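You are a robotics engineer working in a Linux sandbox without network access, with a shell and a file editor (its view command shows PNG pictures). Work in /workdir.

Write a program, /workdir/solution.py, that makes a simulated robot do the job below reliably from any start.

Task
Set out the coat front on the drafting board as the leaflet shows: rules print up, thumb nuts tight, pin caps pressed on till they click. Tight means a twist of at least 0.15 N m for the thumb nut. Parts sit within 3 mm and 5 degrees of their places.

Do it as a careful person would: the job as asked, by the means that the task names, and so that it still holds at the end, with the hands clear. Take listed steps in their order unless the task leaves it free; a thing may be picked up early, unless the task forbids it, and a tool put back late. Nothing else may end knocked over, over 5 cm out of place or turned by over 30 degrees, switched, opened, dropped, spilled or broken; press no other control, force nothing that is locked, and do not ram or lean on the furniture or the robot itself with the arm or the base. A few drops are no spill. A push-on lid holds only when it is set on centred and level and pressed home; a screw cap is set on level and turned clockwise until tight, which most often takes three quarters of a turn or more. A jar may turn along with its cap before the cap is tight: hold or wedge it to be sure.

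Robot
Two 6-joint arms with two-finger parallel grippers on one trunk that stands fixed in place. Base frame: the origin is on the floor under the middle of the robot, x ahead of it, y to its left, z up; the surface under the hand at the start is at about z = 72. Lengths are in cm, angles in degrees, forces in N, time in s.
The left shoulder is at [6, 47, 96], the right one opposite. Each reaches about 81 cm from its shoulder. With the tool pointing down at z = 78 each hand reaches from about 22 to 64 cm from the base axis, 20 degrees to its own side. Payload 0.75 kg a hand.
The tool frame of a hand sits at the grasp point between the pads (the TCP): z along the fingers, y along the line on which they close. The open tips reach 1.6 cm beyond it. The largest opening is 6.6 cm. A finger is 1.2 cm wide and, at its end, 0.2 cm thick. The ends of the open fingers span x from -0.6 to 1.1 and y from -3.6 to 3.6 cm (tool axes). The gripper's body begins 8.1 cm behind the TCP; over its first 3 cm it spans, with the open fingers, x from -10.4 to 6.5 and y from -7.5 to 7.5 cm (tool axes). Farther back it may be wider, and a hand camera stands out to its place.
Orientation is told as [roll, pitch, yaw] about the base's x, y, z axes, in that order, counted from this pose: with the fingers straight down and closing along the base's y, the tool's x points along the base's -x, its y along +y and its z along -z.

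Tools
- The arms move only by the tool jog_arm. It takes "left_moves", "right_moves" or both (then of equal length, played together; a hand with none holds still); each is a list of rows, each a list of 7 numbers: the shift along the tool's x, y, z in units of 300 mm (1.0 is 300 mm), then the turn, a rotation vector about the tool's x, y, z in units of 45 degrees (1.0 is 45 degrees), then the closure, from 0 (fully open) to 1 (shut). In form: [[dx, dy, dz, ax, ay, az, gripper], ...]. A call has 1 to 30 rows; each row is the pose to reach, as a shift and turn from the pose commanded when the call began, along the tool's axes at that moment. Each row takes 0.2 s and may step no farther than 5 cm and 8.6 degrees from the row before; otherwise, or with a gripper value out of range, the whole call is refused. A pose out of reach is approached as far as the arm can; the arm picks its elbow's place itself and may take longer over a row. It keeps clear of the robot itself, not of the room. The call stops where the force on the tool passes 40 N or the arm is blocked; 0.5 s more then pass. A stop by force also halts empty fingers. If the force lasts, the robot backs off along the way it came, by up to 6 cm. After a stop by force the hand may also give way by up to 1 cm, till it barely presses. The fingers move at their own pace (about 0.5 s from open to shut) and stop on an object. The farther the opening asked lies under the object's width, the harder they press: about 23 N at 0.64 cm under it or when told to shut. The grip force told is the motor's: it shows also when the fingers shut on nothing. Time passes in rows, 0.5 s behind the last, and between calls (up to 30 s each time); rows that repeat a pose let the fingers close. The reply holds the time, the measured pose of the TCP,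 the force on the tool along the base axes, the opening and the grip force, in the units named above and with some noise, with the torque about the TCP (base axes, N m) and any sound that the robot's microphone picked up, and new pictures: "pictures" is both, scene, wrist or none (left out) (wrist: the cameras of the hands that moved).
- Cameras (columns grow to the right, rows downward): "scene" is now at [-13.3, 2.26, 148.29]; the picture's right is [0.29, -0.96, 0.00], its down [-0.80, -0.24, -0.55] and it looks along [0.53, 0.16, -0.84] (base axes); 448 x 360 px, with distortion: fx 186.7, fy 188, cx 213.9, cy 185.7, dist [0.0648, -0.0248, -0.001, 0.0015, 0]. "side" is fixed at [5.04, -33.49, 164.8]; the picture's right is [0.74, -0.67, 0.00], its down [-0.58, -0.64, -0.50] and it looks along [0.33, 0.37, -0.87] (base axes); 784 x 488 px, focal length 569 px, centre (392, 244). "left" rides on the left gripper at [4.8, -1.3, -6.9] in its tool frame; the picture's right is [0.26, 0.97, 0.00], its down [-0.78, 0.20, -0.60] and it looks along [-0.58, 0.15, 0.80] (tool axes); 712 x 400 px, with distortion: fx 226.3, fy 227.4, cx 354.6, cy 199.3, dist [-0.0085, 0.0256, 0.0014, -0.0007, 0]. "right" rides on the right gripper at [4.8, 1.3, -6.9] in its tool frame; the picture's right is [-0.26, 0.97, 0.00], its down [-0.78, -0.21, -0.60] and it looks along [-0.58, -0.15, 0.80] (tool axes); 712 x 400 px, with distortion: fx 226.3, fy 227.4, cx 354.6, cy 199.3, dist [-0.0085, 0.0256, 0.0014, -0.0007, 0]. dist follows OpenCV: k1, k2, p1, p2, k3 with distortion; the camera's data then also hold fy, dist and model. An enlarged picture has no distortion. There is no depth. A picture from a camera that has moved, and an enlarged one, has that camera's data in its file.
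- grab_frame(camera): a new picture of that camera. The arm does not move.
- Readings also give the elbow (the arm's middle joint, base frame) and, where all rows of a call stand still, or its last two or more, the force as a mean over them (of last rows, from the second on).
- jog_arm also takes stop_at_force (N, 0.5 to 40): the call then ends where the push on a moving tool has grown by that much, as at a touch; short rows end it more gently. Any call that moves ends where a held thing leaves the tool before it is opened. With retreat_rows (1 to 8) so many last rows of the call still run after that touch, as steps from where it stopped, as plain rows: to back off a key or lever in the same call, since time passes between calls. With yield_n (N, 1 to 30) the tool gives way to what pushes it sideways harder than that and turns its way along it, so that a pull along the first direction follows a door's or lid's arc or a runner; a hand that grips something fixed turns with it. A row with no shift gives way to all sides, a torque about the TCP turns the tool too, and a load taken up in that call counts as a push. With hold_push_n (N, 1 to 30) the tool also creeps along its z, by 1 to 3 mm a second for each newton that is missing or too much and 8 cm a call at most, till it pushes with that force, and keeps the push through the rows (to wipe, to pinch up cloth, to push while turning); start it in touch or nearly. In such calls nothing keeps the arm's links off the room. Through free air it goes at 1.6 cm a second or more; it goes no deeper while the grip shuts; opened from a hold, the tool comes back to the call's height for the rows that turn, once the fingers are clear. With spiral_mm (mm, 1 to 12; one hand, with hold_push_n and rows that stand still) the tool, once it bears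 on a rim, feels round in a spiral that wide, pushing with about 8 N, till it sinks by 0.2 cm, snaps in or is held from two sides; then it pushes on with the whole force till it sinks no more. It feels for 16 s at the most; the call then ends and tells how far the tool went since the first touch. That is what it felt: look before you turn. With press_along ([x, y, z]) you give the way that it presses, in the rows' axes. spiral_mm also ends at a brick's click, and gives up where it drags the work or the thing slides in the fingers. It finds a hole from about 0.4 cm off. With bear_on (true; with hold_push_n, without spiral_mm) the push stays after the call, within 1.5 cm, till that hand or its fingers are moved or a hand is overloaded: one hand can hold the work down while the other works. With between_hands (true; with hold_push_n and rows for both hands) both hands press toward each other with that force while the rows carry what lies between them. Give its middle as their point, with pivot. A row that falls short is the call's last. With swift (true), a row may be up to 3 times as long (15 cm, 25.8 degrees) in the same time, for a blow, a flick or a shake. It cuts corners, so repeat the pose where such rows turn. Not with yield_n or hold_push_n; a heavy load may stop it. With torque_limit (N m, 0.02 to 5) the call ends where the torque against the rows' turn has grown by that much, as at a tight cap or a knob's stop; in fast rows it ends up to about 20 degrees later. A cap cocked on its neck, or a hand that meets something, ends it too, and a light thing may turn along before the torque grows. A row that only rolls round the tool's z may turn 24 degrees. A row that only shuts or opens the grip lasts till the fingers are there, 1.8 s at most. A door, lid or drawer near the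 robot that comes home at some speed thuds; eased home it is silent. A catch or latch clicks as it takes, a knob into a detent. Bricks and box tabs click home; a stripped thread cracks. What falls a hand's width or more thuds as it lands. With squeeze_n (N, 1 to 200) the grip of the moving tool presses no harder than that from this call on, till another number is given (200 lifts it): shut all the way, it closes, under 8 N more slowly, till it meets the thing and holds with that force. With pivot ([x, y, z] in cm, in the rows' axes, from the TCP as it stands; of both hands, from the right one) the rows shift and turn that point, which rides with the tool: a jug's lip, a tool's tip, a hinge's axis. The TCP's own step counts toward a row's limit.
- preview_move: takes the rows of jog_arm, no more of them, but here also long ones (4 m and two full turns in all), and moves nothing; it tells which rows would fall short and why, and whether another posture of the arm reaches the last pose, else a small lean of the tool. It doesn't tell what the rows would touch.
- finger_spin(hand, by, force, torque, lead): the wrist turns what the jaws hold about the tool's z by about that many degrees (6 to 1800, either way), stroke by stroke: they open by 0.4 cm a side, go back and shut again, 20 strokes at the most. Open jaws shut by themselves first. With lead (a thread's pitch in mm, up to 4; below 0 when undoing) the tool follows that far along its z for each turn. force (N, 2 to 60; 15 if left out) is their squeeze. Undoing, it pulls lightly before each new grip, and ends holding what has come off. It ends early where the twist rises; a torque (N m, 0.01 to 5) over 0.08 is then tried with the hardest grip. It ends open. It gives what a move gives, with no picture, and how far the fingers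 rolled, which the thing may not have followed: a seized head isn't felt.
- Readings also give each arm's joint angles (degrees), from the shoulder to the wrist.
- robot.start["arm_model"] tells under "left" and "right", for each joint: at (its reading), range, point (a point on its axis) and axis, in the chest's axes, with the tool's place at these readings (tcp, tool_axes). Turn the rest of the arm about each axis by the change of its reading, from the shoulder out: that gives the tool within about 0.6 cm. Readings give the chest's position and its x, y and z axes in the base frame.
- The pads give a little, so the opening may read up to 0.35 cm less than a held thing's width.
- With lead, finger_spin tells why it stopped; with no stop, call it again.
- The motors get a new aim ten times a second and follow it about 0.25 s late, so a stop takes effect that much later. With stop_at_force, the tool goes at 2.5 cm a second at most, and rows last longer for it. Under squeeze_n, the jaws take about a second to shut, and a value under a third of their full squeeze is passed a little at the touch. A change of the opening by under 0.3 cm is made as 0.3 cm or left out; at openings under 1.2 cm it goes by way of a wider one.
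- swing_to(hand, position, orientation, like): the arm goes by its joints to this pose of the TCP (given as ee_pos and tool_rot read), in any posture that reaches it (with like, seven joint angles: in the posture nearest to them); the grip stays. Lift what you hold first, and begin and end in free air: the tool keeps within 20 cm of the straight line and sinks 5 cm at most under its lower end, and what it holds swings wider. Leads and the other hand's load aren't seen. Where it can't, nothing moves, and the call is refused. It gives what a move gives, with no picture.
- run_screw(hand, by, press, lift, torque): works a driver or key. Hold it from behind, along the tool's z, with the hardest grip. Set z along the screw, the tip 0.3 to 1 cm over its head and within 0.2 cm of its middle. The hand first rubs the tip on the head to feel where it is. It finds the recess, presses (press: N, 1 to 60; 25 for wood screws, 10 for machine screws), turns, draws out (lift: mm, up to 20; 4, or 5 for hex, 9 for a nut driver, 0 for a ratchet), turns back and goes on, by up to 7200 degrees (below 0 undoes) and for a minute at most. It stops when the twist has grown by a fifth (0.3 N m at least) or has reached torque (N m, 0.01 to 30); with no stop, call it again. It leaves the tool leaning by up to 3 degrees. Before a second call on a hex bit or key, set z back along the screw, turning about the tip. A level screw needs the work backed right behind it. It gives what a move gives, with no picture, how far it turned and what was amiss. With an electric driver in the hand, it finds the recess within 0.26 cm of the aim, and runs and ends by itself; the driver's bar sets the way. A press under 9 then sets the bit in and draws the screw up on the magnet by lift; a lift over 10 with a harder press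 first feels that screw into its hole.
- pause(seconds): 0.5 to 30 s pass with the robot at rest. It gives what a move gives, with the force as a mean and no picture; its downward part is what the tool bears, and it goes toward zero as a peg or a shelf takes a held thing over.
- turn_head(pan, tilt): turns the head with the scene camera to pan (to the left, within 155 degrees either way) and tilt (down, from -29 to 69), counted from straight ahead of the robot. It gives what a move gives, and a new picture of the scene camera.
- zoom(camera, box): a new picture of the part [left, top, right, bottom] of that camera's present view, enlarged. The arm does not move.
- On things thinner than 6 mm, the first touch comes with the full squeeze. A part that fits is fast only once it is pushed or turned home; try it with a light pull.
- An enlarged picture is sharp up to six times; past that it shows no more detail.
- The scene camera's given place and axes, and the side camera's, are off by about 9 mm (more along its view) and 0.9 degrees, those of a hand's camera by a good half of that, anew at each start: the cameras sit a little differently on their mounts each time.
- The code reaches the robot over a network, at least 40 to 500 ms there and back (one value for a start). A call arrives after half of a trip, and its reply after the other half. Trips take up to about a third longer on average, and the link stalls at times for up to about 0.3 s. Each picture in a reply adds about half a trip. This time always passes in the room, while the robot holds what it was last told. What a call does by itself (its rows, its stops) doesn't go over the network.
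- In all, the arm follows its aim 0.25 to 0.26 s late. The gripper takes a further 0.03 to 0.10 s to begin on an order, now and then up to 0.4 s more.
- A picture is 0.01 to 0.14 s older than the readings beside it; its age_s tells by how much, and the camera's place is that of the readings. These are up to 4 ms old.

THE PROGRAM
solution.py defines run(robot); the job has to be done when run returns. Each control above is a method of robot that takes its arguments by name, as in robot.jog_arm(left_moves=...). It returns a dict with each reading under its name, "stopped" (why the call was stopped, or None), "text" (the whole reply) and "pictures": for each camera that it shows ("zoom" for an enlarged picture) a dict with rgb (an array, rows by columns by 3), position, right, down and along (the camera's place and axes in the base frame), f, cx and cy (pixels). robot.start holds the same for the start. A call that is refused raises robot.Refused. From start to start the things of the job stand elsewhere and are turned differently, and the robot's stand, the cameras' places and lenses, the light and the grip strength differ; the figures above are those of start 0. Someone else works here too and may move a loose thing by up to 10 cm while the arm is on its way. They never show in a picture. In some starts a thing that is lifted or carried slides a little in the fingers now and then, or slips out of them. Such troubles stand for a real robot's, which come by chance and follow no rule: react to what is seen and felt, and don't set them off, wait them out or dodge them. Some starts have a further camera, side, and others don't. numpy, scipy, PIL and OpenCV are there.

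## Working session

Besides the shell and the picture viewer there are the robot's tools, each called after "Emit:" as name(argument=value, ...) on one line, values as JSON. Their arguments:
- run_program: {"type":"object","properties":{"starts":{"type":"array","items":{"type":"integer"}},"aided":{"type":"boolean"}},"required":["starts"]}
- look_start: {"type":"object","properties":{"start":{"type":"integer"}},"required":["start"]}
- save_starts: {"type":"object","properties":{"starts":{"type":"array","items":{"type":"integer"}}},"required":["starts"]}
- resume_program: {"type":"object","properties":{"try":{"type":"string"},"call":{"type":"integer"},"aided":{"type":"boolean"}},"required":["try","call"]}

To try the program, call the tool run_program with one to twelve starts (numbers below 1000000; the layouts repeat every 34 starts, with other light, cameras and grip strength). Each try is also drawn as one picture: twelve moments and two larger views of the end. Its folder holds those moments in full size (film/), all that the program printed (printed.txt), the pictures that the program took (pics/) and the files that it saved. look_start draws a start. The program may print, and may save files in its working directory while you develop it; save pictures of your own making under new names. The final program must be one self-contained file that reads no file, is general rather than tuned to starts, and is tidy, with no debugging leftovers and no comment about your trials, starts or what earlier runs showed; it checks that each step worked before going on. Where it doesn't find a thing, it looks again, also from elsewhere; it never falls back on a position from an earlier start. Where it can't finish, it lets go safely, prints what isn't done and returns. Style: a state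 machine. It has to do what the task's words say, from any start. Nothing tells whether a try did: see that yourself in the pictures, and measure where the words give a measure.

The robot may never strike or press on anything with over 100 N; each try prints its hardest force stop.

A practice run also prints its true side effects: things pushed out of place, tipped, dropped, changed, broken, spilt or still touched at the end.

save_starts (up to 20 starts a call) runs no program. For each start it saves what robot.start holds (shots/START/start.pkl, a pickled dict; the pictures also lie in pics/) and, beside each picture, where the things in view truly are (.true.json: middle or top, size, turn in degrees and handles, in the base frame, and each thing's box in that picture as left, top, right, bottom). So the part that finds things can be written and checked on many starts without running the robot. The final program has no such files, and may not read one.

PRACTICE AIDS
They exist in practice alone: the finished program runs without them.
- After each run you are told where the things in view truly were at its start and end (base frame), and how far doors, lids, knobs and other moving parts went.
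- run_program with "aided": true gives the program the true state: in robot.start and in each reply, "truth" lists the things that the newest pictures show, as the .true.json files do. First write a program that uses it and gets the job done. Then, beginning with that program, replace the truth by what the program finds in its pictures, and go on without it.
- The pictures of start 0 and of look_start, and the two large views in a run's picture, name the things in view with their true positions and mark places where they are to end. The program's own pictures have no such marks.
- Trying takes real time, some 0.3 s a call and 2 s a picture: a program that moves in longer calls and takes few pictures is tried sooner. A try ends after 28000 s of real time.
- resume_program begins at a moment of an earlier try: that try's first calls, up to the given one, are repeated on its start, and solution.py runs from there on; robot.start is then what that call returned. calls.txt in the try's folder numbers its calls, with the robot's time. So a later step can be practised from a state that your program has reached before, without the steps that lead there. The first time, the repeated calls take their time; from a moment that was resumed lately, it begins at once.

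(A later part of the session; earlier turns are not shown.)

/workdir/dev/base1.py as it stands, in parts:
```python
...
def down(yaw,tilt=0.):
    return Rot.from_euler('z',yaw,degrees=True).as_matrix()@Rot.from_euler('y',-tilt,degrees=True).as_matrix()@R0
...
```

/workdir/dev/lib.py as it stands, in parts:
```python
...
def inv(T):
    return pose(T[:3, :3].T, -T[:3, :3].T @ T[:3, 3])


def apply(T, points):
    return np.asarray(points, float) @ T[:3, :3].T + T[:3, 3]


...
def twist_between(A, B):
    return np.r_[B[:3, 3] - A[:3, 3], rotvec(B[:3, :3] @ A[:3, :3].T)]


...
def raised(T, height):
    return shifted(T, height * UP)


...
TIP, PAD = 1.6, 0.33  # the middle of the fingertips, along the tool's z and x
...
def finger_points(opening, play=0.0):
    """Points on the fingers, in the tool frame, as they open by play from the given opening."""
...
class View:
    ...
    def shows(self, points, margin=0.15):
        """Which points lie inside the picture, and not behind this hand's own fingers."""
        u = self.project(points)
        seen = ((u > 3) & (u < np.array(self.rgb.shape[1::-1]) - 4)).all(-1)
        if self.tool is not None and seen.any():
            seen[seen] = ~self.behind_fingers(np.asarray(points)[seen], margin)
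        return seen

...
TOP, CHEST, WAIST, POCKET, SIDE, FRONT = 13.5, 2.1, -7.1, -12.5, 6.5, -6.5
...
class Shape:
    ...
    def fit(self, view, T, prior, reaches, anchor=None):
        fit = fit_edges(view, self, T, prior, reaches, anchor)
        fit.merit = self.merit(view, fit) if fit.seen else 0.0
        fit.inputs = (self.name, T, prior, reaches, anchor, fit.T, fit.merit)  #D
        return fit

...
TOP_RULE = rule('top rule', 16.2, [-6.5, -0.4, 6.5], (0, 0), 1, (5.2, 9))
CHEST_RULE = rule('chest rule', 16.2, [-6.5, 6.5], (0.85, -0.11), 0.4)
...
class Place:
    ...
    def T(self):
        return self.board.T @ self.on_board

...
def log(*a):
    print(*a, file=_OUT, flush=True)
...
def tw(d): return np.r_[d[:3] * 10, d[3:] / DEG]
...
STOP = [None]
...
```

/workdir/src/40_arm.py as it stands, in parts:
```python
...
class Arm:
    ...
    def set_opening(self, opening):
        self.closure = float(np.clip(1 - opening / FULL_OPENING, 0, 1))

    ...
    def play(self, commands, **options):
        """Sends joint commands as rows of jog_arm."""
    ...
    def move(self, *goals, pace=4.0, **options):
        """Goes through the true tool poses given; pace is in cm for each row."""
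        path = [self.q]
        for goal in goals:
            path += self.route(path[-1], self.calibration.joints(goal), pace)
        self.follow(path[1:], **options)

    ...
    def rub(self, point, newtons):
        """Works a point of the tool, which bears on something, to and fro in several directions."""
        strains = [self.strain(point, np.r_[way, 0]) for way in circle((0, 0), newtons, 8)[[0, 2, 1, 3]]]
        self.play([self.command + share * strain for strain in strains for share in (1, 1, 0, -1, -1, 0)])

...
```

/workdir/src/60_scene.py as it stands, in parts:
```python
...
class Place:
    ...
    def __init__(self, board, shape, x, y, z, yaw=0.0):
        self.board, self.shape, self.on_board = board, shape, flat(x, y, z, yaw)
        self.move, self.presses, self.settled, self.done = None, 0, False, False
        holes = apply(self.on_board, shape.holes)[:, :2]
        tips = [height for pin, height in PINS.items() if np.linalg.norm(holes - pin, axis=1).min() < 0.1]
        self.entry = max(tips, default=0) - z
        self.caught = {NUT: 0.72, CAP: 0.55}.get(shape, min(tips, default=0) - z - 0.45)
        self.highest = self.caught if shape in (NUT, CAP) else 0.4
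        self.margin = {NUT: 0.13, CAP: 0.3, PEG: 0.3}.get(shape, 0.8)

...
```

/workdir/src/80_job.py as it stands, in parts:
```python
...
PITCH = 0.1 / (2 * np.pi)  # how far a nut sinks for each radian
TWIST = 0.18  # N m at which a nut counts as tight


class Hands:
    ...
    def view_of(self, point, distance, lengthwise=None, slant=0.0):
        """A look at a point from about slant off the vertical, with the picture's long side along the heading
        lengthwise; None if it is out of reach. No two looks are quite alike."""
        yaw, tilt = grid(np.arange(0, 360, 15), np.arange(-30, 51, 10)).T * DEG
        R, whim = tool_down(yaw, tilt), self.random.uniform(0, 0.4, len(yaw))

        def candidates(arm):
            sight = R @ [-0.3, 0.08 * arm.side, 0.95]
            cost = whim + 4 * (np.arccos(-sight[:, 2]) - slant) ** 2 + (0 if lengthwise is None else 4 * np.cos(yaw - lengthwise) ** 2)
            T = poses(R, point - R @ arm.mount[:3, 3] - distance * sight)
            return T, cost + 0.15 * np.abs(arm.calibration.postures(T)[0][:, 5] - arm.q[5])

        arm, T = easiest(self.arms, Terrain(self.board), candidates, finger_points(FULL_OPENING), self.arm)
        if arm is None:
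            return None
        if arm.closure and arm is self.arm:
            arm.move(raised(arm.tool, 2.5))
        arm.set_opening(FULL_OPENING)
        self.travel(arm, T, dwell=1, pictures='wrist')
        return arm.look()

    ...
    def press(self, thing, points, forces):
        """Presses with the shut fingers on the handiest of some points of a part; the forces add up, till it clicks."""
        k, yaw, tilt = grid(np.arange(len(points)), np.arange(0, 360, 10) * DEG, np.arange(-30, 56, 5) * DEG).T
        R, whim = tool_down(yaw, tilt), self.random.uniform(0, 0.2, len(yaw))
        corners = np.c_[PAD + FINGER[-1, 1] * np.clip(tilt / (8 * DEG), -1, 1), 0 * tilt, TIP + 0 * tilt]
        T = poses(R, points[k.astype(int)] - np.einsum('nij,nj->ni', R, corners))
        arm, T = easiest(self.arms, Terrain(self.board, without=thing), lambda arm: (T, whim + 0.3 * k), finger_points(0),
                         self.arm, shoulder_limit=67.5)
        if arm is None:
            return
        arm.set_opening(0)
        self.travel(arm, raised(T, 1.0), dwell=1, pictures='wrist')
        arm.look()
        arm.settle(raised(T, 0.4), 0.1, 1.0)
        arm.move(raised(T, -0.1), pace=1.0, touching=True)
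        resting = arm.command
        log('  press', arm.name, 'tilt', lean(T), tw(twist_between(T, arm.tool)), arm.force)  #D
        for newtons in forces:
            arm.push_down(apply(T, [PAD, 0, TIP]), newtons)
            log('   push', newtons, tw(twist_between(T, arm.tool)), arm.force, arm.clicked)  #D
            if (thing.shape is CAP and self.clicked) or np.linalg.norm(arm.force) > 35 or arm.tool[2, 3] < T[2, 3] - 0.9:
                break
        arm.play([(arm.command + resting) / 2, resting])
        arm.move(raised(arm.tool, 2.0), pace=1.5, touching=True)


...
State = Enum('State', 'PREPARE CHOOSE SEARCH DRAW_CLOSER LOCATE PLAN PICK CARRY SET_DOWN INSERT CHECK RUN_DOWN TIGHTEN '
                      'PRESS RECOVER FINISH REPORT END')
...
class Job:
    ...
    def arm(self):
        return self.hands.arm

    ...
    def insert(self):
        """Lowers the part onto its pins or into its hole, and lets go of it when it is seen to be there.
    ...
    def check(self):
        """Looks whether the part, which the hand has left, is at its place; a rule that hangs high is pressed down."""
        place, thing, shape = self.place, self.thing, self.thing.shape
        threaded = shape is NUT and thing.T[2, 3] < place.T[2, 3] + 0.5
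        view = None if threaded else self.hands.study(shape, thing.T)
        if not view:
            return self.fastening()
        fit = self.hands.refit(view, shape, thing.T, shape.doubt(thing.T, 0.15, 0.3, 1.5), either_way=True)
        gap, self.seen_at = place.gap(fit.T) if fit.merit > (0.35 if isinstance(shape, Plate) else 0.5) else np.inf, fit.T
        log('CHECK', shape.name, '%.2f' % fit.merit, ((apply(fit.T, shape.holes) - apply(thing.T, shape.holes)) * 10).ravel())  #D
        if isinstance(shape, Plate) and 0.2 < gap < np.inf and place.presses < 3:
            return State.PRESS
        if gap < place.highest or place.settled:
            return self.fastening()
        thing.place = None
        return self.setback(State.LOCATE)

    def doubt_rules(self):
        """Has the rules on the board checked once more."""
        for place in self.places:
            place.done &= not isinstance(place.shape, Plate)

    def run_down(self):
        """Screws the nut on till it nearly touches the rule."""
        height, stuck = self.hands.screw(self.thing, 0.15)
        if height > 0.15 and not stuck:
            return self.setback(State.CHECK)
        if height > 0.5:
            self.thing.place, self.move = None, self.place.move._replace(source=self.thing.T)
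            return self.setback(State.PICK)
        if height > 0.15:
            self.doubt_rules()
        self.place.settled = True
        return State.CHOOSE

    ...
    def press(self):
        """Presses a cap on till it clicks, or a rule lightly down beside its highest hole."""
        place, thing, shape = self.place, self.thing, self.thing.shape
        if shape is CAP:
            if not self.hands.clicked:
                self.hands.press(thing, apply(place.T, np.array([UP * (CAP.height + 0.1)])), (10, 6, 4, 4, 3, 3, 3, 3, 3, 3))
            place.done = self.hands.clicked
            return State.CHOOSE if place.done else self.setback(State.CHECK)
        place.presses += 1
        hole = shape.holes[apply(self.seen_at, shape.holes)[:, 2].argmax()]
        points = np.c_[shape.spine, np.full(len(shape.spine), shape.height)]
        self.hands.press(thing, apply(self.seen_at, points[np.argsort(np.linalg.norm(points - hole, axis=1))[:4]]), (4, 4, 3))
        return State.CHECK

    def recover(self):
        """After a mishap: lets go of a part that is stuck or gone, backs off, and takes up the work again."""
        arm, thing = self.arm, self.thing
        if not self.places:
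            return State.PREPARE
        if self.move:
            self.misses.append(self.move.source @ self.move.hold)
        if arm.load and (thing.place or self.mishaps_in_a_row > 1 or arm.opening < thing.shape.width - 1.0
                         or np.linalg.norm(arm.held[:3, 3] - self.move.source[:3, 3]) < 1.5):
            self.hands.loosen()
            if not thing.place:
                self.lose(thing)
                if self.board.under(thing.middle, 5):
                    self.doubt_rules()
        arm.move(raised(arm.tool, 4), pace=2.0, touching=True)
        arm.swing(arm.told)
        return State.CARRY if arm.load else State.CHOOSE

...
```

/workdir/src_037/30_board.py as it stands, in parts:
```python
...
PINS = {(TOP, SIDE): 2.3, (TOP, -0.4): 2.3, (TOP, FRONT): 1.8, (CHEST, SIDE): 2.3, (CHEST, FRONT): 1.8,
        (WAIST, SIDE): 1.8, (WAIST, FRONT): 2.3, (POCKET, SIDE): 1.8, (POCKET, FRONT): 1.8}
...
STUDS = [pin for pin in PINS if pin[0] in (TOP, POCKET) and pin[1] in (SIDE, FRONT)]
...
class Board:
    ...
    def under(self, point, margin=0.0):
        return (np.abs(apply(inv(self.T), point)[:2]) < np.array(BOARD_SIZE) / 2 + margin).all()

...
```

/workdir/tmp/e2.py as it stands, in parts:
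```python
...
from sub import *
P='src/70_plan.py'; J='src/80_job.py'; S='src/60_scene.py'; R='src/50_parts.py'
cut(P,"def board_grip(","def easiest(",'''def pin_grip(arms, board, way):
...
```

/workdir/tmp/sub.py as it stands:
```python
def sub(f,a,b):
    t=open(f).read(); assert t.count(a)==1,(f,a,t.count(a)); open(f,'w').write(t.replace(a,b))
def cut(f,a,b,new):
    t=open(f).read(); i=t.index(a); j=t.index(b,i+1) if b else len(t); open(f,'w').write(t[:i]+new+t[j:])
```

```bash
cd /workdir && cat > tmp/e1.py <<'EOF'
import sys; sys.path.insert(0,'tmp')
from sub import *
J='src/80_job.py'
sub(J,'''"""Presses with the shut fingers on the handiest of some points of a part; the forces add up, till it clicks."""''',
'''"""Presses with the shut fingers on the handiest of some points of a part, with forces that add up: a cap till it
        clicks, a rule with some rubbing, as it may hang on its pins. Gives the height at which the fingers came to rest."""''')
sub(J,"""        if arm is None:
            return
        arm.set_opening(0)""","""        if arm is None:
            return -np.inf
        arm.set_opening(0)""")
sub(J,"""            log('   push', newtons, tw(twist_between(T, arm.tool)), arm.force, arm.clicked)  #D
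""","""            log('   push', newtons, tw(twist_between(T, arm.tool)), arm.force, arm.clicked)  #D
            if isinstance(thing.shape, Plate):
                arm.rub(apply(T, [PAD, 0, TIP]), RUB)
                log('   rubbed', tw(twist_between(T, arm.tool)), arm.force)  #D
""")
sub(J,"""        arm.play([(arm.command + resting) / 2, resting])
        arm.move(raised(arm.tool, 2.0), pace=1.5, touching=True)
""","""        height = apply(arm.tool, finger_points(0))[:, 2].min()
        arm.play([(arm.command + resting) / 2, resting])
        arm.move(raised(arm.tool, 2.0), pace=1.5, touching=True)
        return height
""")
sub(J,"TWIST = 0.18  # N m at which a nut counts as tight\n","TWIST = 0.18  # N m at which a nut counts as tight\nRUB = 5.0  # N with which a rule is worked to and fro as it is pressed down\n")
EOF
python3 tmp/e1.py; grep -n "def finger_points" -A12 src/*.py; grep -n "^FINGER\|^PAD\|^TIP" -A1 src/*.py; cat > dev/d_main.py <<'EOF'
def _t(H, tag):
    H.view_of(apply(H.board.T, [POCKET, 0, 0.5]), 17)
    for t in H.arm.reply.get('truth', []):
        if 'pocket' in t['name'] or 'board' in t['name']: log(tag, t['centre'], t['yaw'], t['foot_top_z'])
def _hook(job):
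    H = job.hands
    for thing, at in ((job.thing, 7), (job.thing, 2), ([t for t in job.things if t.shape is TOP_RULE and t.place][0], 10), ([t for t in job.things if t.shape is CHEST_RULE and t.place][0], 7)):
        shape = thing.shape
        points = np.c_[shape.spine, np.full(len(shape.spine), shape.height)]
        h = H.press(thing, apply(thing.T, points[at:at+1]), (4, 4))
        log('HEIGHT', shape.name, h - thing.T[2, 3] - 0.5)
        _t(H, at)
    return True
STOP[0] = _hook
EOF
python3 build.py dev/d_main.py
```

```text
src/10_geometry.py:171:def finger_points(opening, play=0.0):
src/10_geometry.py-172-    """Points on the fingers, in the tool frame, as they open by play from the given opening."""
src/10_geometry.py-173-    sections = []
src/10_geometry.py-174-    for z in (TIP, 1.0, 0.3, -0.5, -1.4, -2.4, -3.4, -4.5):
src/10_geometry.py-175-        half, inner, outer = finger_section(z)
src/10_geometry.py-176-        faces = opening / 2 + np.array([inner, outer + play / 2])
src/10_geometry.py-177-        sections.append(grid(PAD + half * np.linspace(-1, 1, 3 if z > 0 else 4), np.r_[faces, -faces], [z]))
src/10_geometry.py-178-    return np.vstack(sections)
src/10_geometry.py-179-
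src/10_geometry.py-180-
src/10_geometry.py-181-# Points on the gripper's body, its camera, its cable bracket and the wrist.
src/10_geometry.py-182-BODY = np.vstack([grid([-3.3, 3.3], np.linspace(-7.5, 7.5, 7), [-8.1]), grid([5.0], [-2.5, 0, 2.5], [-6.8]),
src/10_geometry.py-183-                  grid([6.6], [-2.5, 0, 2.5], [-8.3]), grid([-10.8, -8], [-2.3, 0, 2.3], [-10, -14]),
src/10_geometry.py:129:TIP, PAD = 1.6, 0.33  # the middle of the fingertips, along the tool's z and x
src/10_geometry.py-130-
--
src/10_geometry.py:163:FINGER = np.array([[-8.1, 2.7, 0.9, 2.7], [-4.5, 2.8, 0.62, 2.6], [-2.0, 1.85, 0.36, 1.7],
src/10_geometry.py-164-                   [0.0, 1.1, 0.16, 0.8], [TIP, 0.58, 0.0, 0.25]])
2248 lines
```

Emit:
resume_program(try="037_start34", call=332, aided=true)

```text
start 34: the program ran to its end; ended at 944 s after 52 calls; force stops 0; side effects: none; picture: runs/041_start34/film.png
truly, at the start (base frame, cm): drafting board middle [42.4, 11.6, 74.2], turned 85.0 degrees; long drafting rule middle [44.4, 51.7, 73.8], turned -2.0 degrees; long drafting rule middle [44.2, 46.5, 73.8], turned -2.0 degrees; top line rule middle [43.8, 36.1, 73.8], turned -2.0 degrees; chest line rule middle [51.0, -16.0, 73.8], turned 0.0 degrees; waist line rule middle [51.0, -11.0, 73.8], turned 0.0 degrees; pocket line rule middle [51.0, -21.0, 73.8], turned 0.0 degrees; lapel rule middle [44.0, 41.3, 73.8], turned -2.0 degrees; armhole template middle [51.6, -28.1, 73.8], turned 0.0 degrees; button peg middle [30.1, -31.7, 74.3], turned 168.0 degrees; button peg middle [27.5, -17.6, 73.5], turned 36.0 degrees; thumb nut middle [39.5, -11.5, 73.5], turned 90.0 degrees; thumb nut middle [39.5, -17.5, 73.5], turned 90.0 degrees; thumb nut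 middle [39.5, -23.5, 73.5], turned 90.0 degrees; thumb nut middle [40.9, -28.7, 73.5], turned -175.0 degrees; pin cap middle [34.8, -10.9, 73.6], turned 90.0 degrees
truly, at the end (base frame, cm): drafting board middle [42.4, 11.6, 74.2], turned 85.0 degrees; long drafting rule middle [36.0, 12.6, 74.2], turned 85.0 degrees; long drafting rule middle [49.0, 11.4, 74.2], turned 85.0 degrees; top line rule middle [43.7, 25.0, 74.7], turned 175.0 degrees; chest line rule middle [42.5, 13.7, 74.7], turned 175.0 degrees; waist line rule middle [51.0, -11.0, 73.8], turned 0.0 degrees; pocket line rule middle [41.3, -0.9, 74.7], turned -5.0 degrees; lapel rule middle [44.0, 41.3, 73.8], turned -2.0 degrees; armhole template middle [51.6, -28.1, 73.8], turned 0.0 degrees; button peg middle [30.1, -31.7, 74.3], turned 168.0 degrees; button peg middle [27.5, -17.6, 73.5], turned 36.0 degrees; thumb nut middle [39.5, -11.5, 73.5], turned 90.0 degrees; thumb nut middle [39.5, -17.5, 73.5], turned 90.0 degrees; thumb nut middle [39.5, -23.5, 73.5], turned 90.0 degrees; thumb nut middle [40.9, -28.7, 73.5], turned -175.0 degrees; pin cap middle [34.8, -10.9, 73.6], turned 90.0 degrees
Not done: 1 x waist rule, 1 x lapel rule, 1 x armhole template, 4 x thumb nut, 5 x pin cap, 2 x button peg
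```

```bash
cd /workdir && cut -c1-220 runs/041_start34/out.txt
```

```text
restore (np.float64(0.0), '/workdir/runs/037_start34/ck/index.txt', 332)
== checkpoint call 332 t 789.7 CHOOSE 5 pocket rule
!! board doubted 145 90 [ 0.15  0.18 -0.1   0.03  0.04  0.  ]
  press right tilt 5 [0.93 0.53 2.75 0.15 0.02 0.09] [-11.7 -14.6   4.4]
   push 4 [ 1.65  1.81  2.84  0.35 -0.19  0.07] [ -9.5 -11.4   6.1] False
   rubbed [ 2.94  0.57  0.28  0.12 -0.48 -0.37] [-5.6 -8.5  5. ]
   push 4 [ 3.05  0.5   0.31  0.22 -0.28 -0.45] [-8.3 -9.8  6.9] False
   rubbed [ 1.21 -0.18  0.31 -0.17 -0.07 -0.32] [2.7 4.8 9.9]
HEIGHT pocket rule 0.014128658285770257
7 [42.4, 11.6, 74.2] 85.0 [72.0, 76.3]
7 [41.3, -0.9, 74.7] -5.0 [74.5, 75.0]
  press right tilt 0 [-0.06 -0.59  0.12 -0.22  0.14 -0.05] [ -7.8 -10.7   5.4]
   push 4 [ 0.26 -0.2   0.11 -0.11  0.06 -0.05] [1.3 3.9 9.2] False
   rubbed [ 0.74 -0.93  0.07 -0.37 -0.19  0.35] [ 0.2 -2.  10.1]
   push 4 [ 0.85 -0.93  0.08 -0.17 -0.16  0.24] [ 3.1  6.1 13. ] False
   rubbed [ 0.85 -1.32  0.09 -0.18 -0.07  0.34] [-2.6 -2.5 11.7]
HEIGHT pocket rule 0.008114131276954595
2 [42.4, 11.6, 74.2] 85.0 [72.0, 76.3]
2 [41.3, -0.9, 74.7] -5.0 [74.5, 75.0]
  press left tilt 0 [ 0.21 -0.54 -0.23 -0.16 -0.28 -0.11] [ 0.7 -1.3  6.4]
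   push 4 [ 0.21 -0.54 -0.23 -0.16 -0.28 -0.11] [ 0.7 -0.3 10.2] False
   rubbed [ 0.59 -0.95 -0.23 -0.28 -0.36 -0.22] [ 3.2 -3.3 11. ]
   push 4 [ 0.6  -0.93 -0.23 -0.26 -0.26 -0.21] [-2.1  0.9 11.8] False
   rubbed [ 0.61 -0.52 -0.24 -0.14 -0.18 -0.21] [-3.3  0.7 11.2]
HEIGHT top rule -0.026159328887672473
10 [42.4, 11.6, 74.2] 85.0 [72.0, 76.3]
10 [41.3, -0.9, 74.7] -5.0 [74.5, 75.0]
  press left tilt 0 [ 0.58  0.03  0.35 -0.01  0.03 -0.09] [-0.9  1.1  5.4]
   push 4 [ 0.67  0.02  0.36 -0.06 -0.05 -0.19] [ 4.3 -3.3  9.9] False
   rubbed [ 1.93 -1.53  0.29 -0.45 -0.54  0.29] [ 1.9 -0.5  6.7]
   push 4 [ 1.64 -1.33  0.29 -0.31 -0.5   0.3 ] [-2.6  2.1 10.1] False
   rubbed [-0.22 -1.31  0.19  0.05 -0.24  0.01] [ 1.4 -0.7 12. ]
HEIGHT chest rule 0.0150654941651851
7 [42.4, 11.6, 74.2] 85.0 [72.0, 76.3]
7 [41.3, -0.9, 74.7] -5.0 [74.5, 75.0]
== REPORT call 384 t 943.4
```

```bash
cd /workdir && cat > tmp/e1.py <<'EOF'
import sys; sys.path.insert(0,'tmp')
from sub import *
J='src/80_job.py'; S='src/60_scene.py'
sub(S,"""        tips = [height for pin, height in PINS.items() if np.linalg.norm(holes - pin, axis=1).min() < 0.1]
""","""        pins = [pin for pin in PINS if np.linalg.norm(holes - pin, axis=1).min() < 0.1]
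        tips = [PINS[pin] for pin in pins]
        # The uppermost rule on a stud can hang on it by less than a picture shows.
        self.may_hang_on = [pin for pin in pins if isinstance(shape, Plate) and pin in STUDS and PINS[pin] - z < 1.4]
""")
sub(J,"""        if isinstance(shape, Plate) and 0.2 < gap < np.inf and place.presses < 3:
            return State.PRESS
""","""        if isinstance(shape, Plate) and gap < np.inf and place.presses < 5:
            if gap > 0.2:
                highest = max(apply(inv(self.board.T) @ fit.T, shape.holes), key=lambda hole: hole[2])
                place.may_hang_on.append(min(PINS, key=lambda pin: np.linalg.norm(highest[:2] - pin)))
            if place.may_hang_on:
                return State.PRESS
""")
sub(J,'''"""Looks whether the part, which the hand has left, is at its place; a rule that hangs high is pressed down."""''',
'''"""Looks whether the part, which the hand has left, is at its place; a rule that may hang is pressed down."""''')
sub(J,"""        if height > 0.15:
            self.doubt_rules()
        self.place.settled = True""","""        self.place.settled = True""")
cut(J,"""        place.presses += 1
""","    def recover(","""        place.presses += 1
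        pin, points = place.may_hang_on[-1], apply(self.seen_at, np.c_[shape.spine, np.full(len(shape.spine), shape.height)])
        apart = np.linalg.norm(points - apply(self.board.T, np.r_[pin, 0]), axis=1)
        gap = self.hands.press(thing, points[np.argsort(apart)[:4]], (4, 4)) - place.T[2, 3] - shape.height
        log('  TOUCH', shape.name, pin, '%.2f' % gap)  #D
        if gap < 0.12:
            place.may_hang_on = [other for other in place.may_hang_on if other != pin]
        return State.CHECK

""")
sub(J,'''"""Presses a cap on till it clicks, or a rule lightly down beside its highest hole."""''','''"""Presses a cap on till it clicks, or a rule down beside a pin, and feels whether it is down."""''')
cut(J,"    def doubt_rules(","    def run_down(","")
sub(J,"""                if self.board.under(thing.middle, 5):
                    self.doubt_rules()
""","""                for place in self.places if self.board.under(thing.middle, 5) else ():
                    place.done &= not isinstance(place.shape, Plate)
""")
EOF
python3 tmp/e1.py; python3 build.py; grep -n "seen_at\|presses" src/*.py; sed -n 1,16p src/30_board.py
```

```text
2236 lines
src/60_scene.py:30:        self.move, self.presses, self.settled, self.done = None, 0, False, False
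src/80_job.py:355:        self.misses, self.lost_at, self.seen_at = [], None, None
src/80_job.py:589:        thing.place, place.move, place.presses = place, self.move, 0
src/80_job.py:614:        gap, self.seen_at = place.gap(fit.T) if fit.merit > (0.35 if isinstance(shape, Plate) else 0.5) else np.inf, fit.T
src/80_job.py:616:        if isinstance(shape, Plate) and gap < np.inf and place.presses < 5:
src/80_job.py:652:        place.presses += 1
src/80_job.py:653:        pin, points = place.may_hang_on[-1], apply(self.seen_at, np.c_[shape.spine, np.full(len(shape.spine), shape.height)])


# ----------------------------------------------------------------------------
# The drafting board. Its frame: middle of the top face, x toward TOP, y toward the labels
# ----------------------------------------------------------------------------

TABLE_Z, BOARD_Z = 72.0, 74.0
BOARD_SIZE = (34.0, 24.0)
TOP, CHEST, WAIST, POCKET, SIDE, FRONT = 13.5, 2.1, -7.1, -12.5, 6.5, -6.5
PINS = {(TOP, SIDE): 2.3, (TOP, -0.4): 2.3, (TOP, FRONT): 1.8, (CHEST, SIDE): 2.3, (CHEST, FRONT): 1.8,
        (WAIST, SIDE): 1.8, (WAIST, FRONT): 2.3, (POCKET, SIDE): 1.8, (POCKET, FRONT): 1.8}
PIN_WIDTH = 0.6
STUDS = [pin for pin in PINS if pin[0] in (TOP, POCKET) and pin[1] in (SIDE, FRONT)]
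BUTTONHOLES = [(-2.5, -9.8), (-8.8, -9.8)]
PRINTED = ([[(x, -8.5), (x, 9.0)] for x in (TOP, CHEST, WAIST, POCKET)]
           + [[(-16.0, y), (15.5, y)] for y in (SIDE, FRONT)] + [[(WAIST, FRONT), (TOP, -0.4)]])
```

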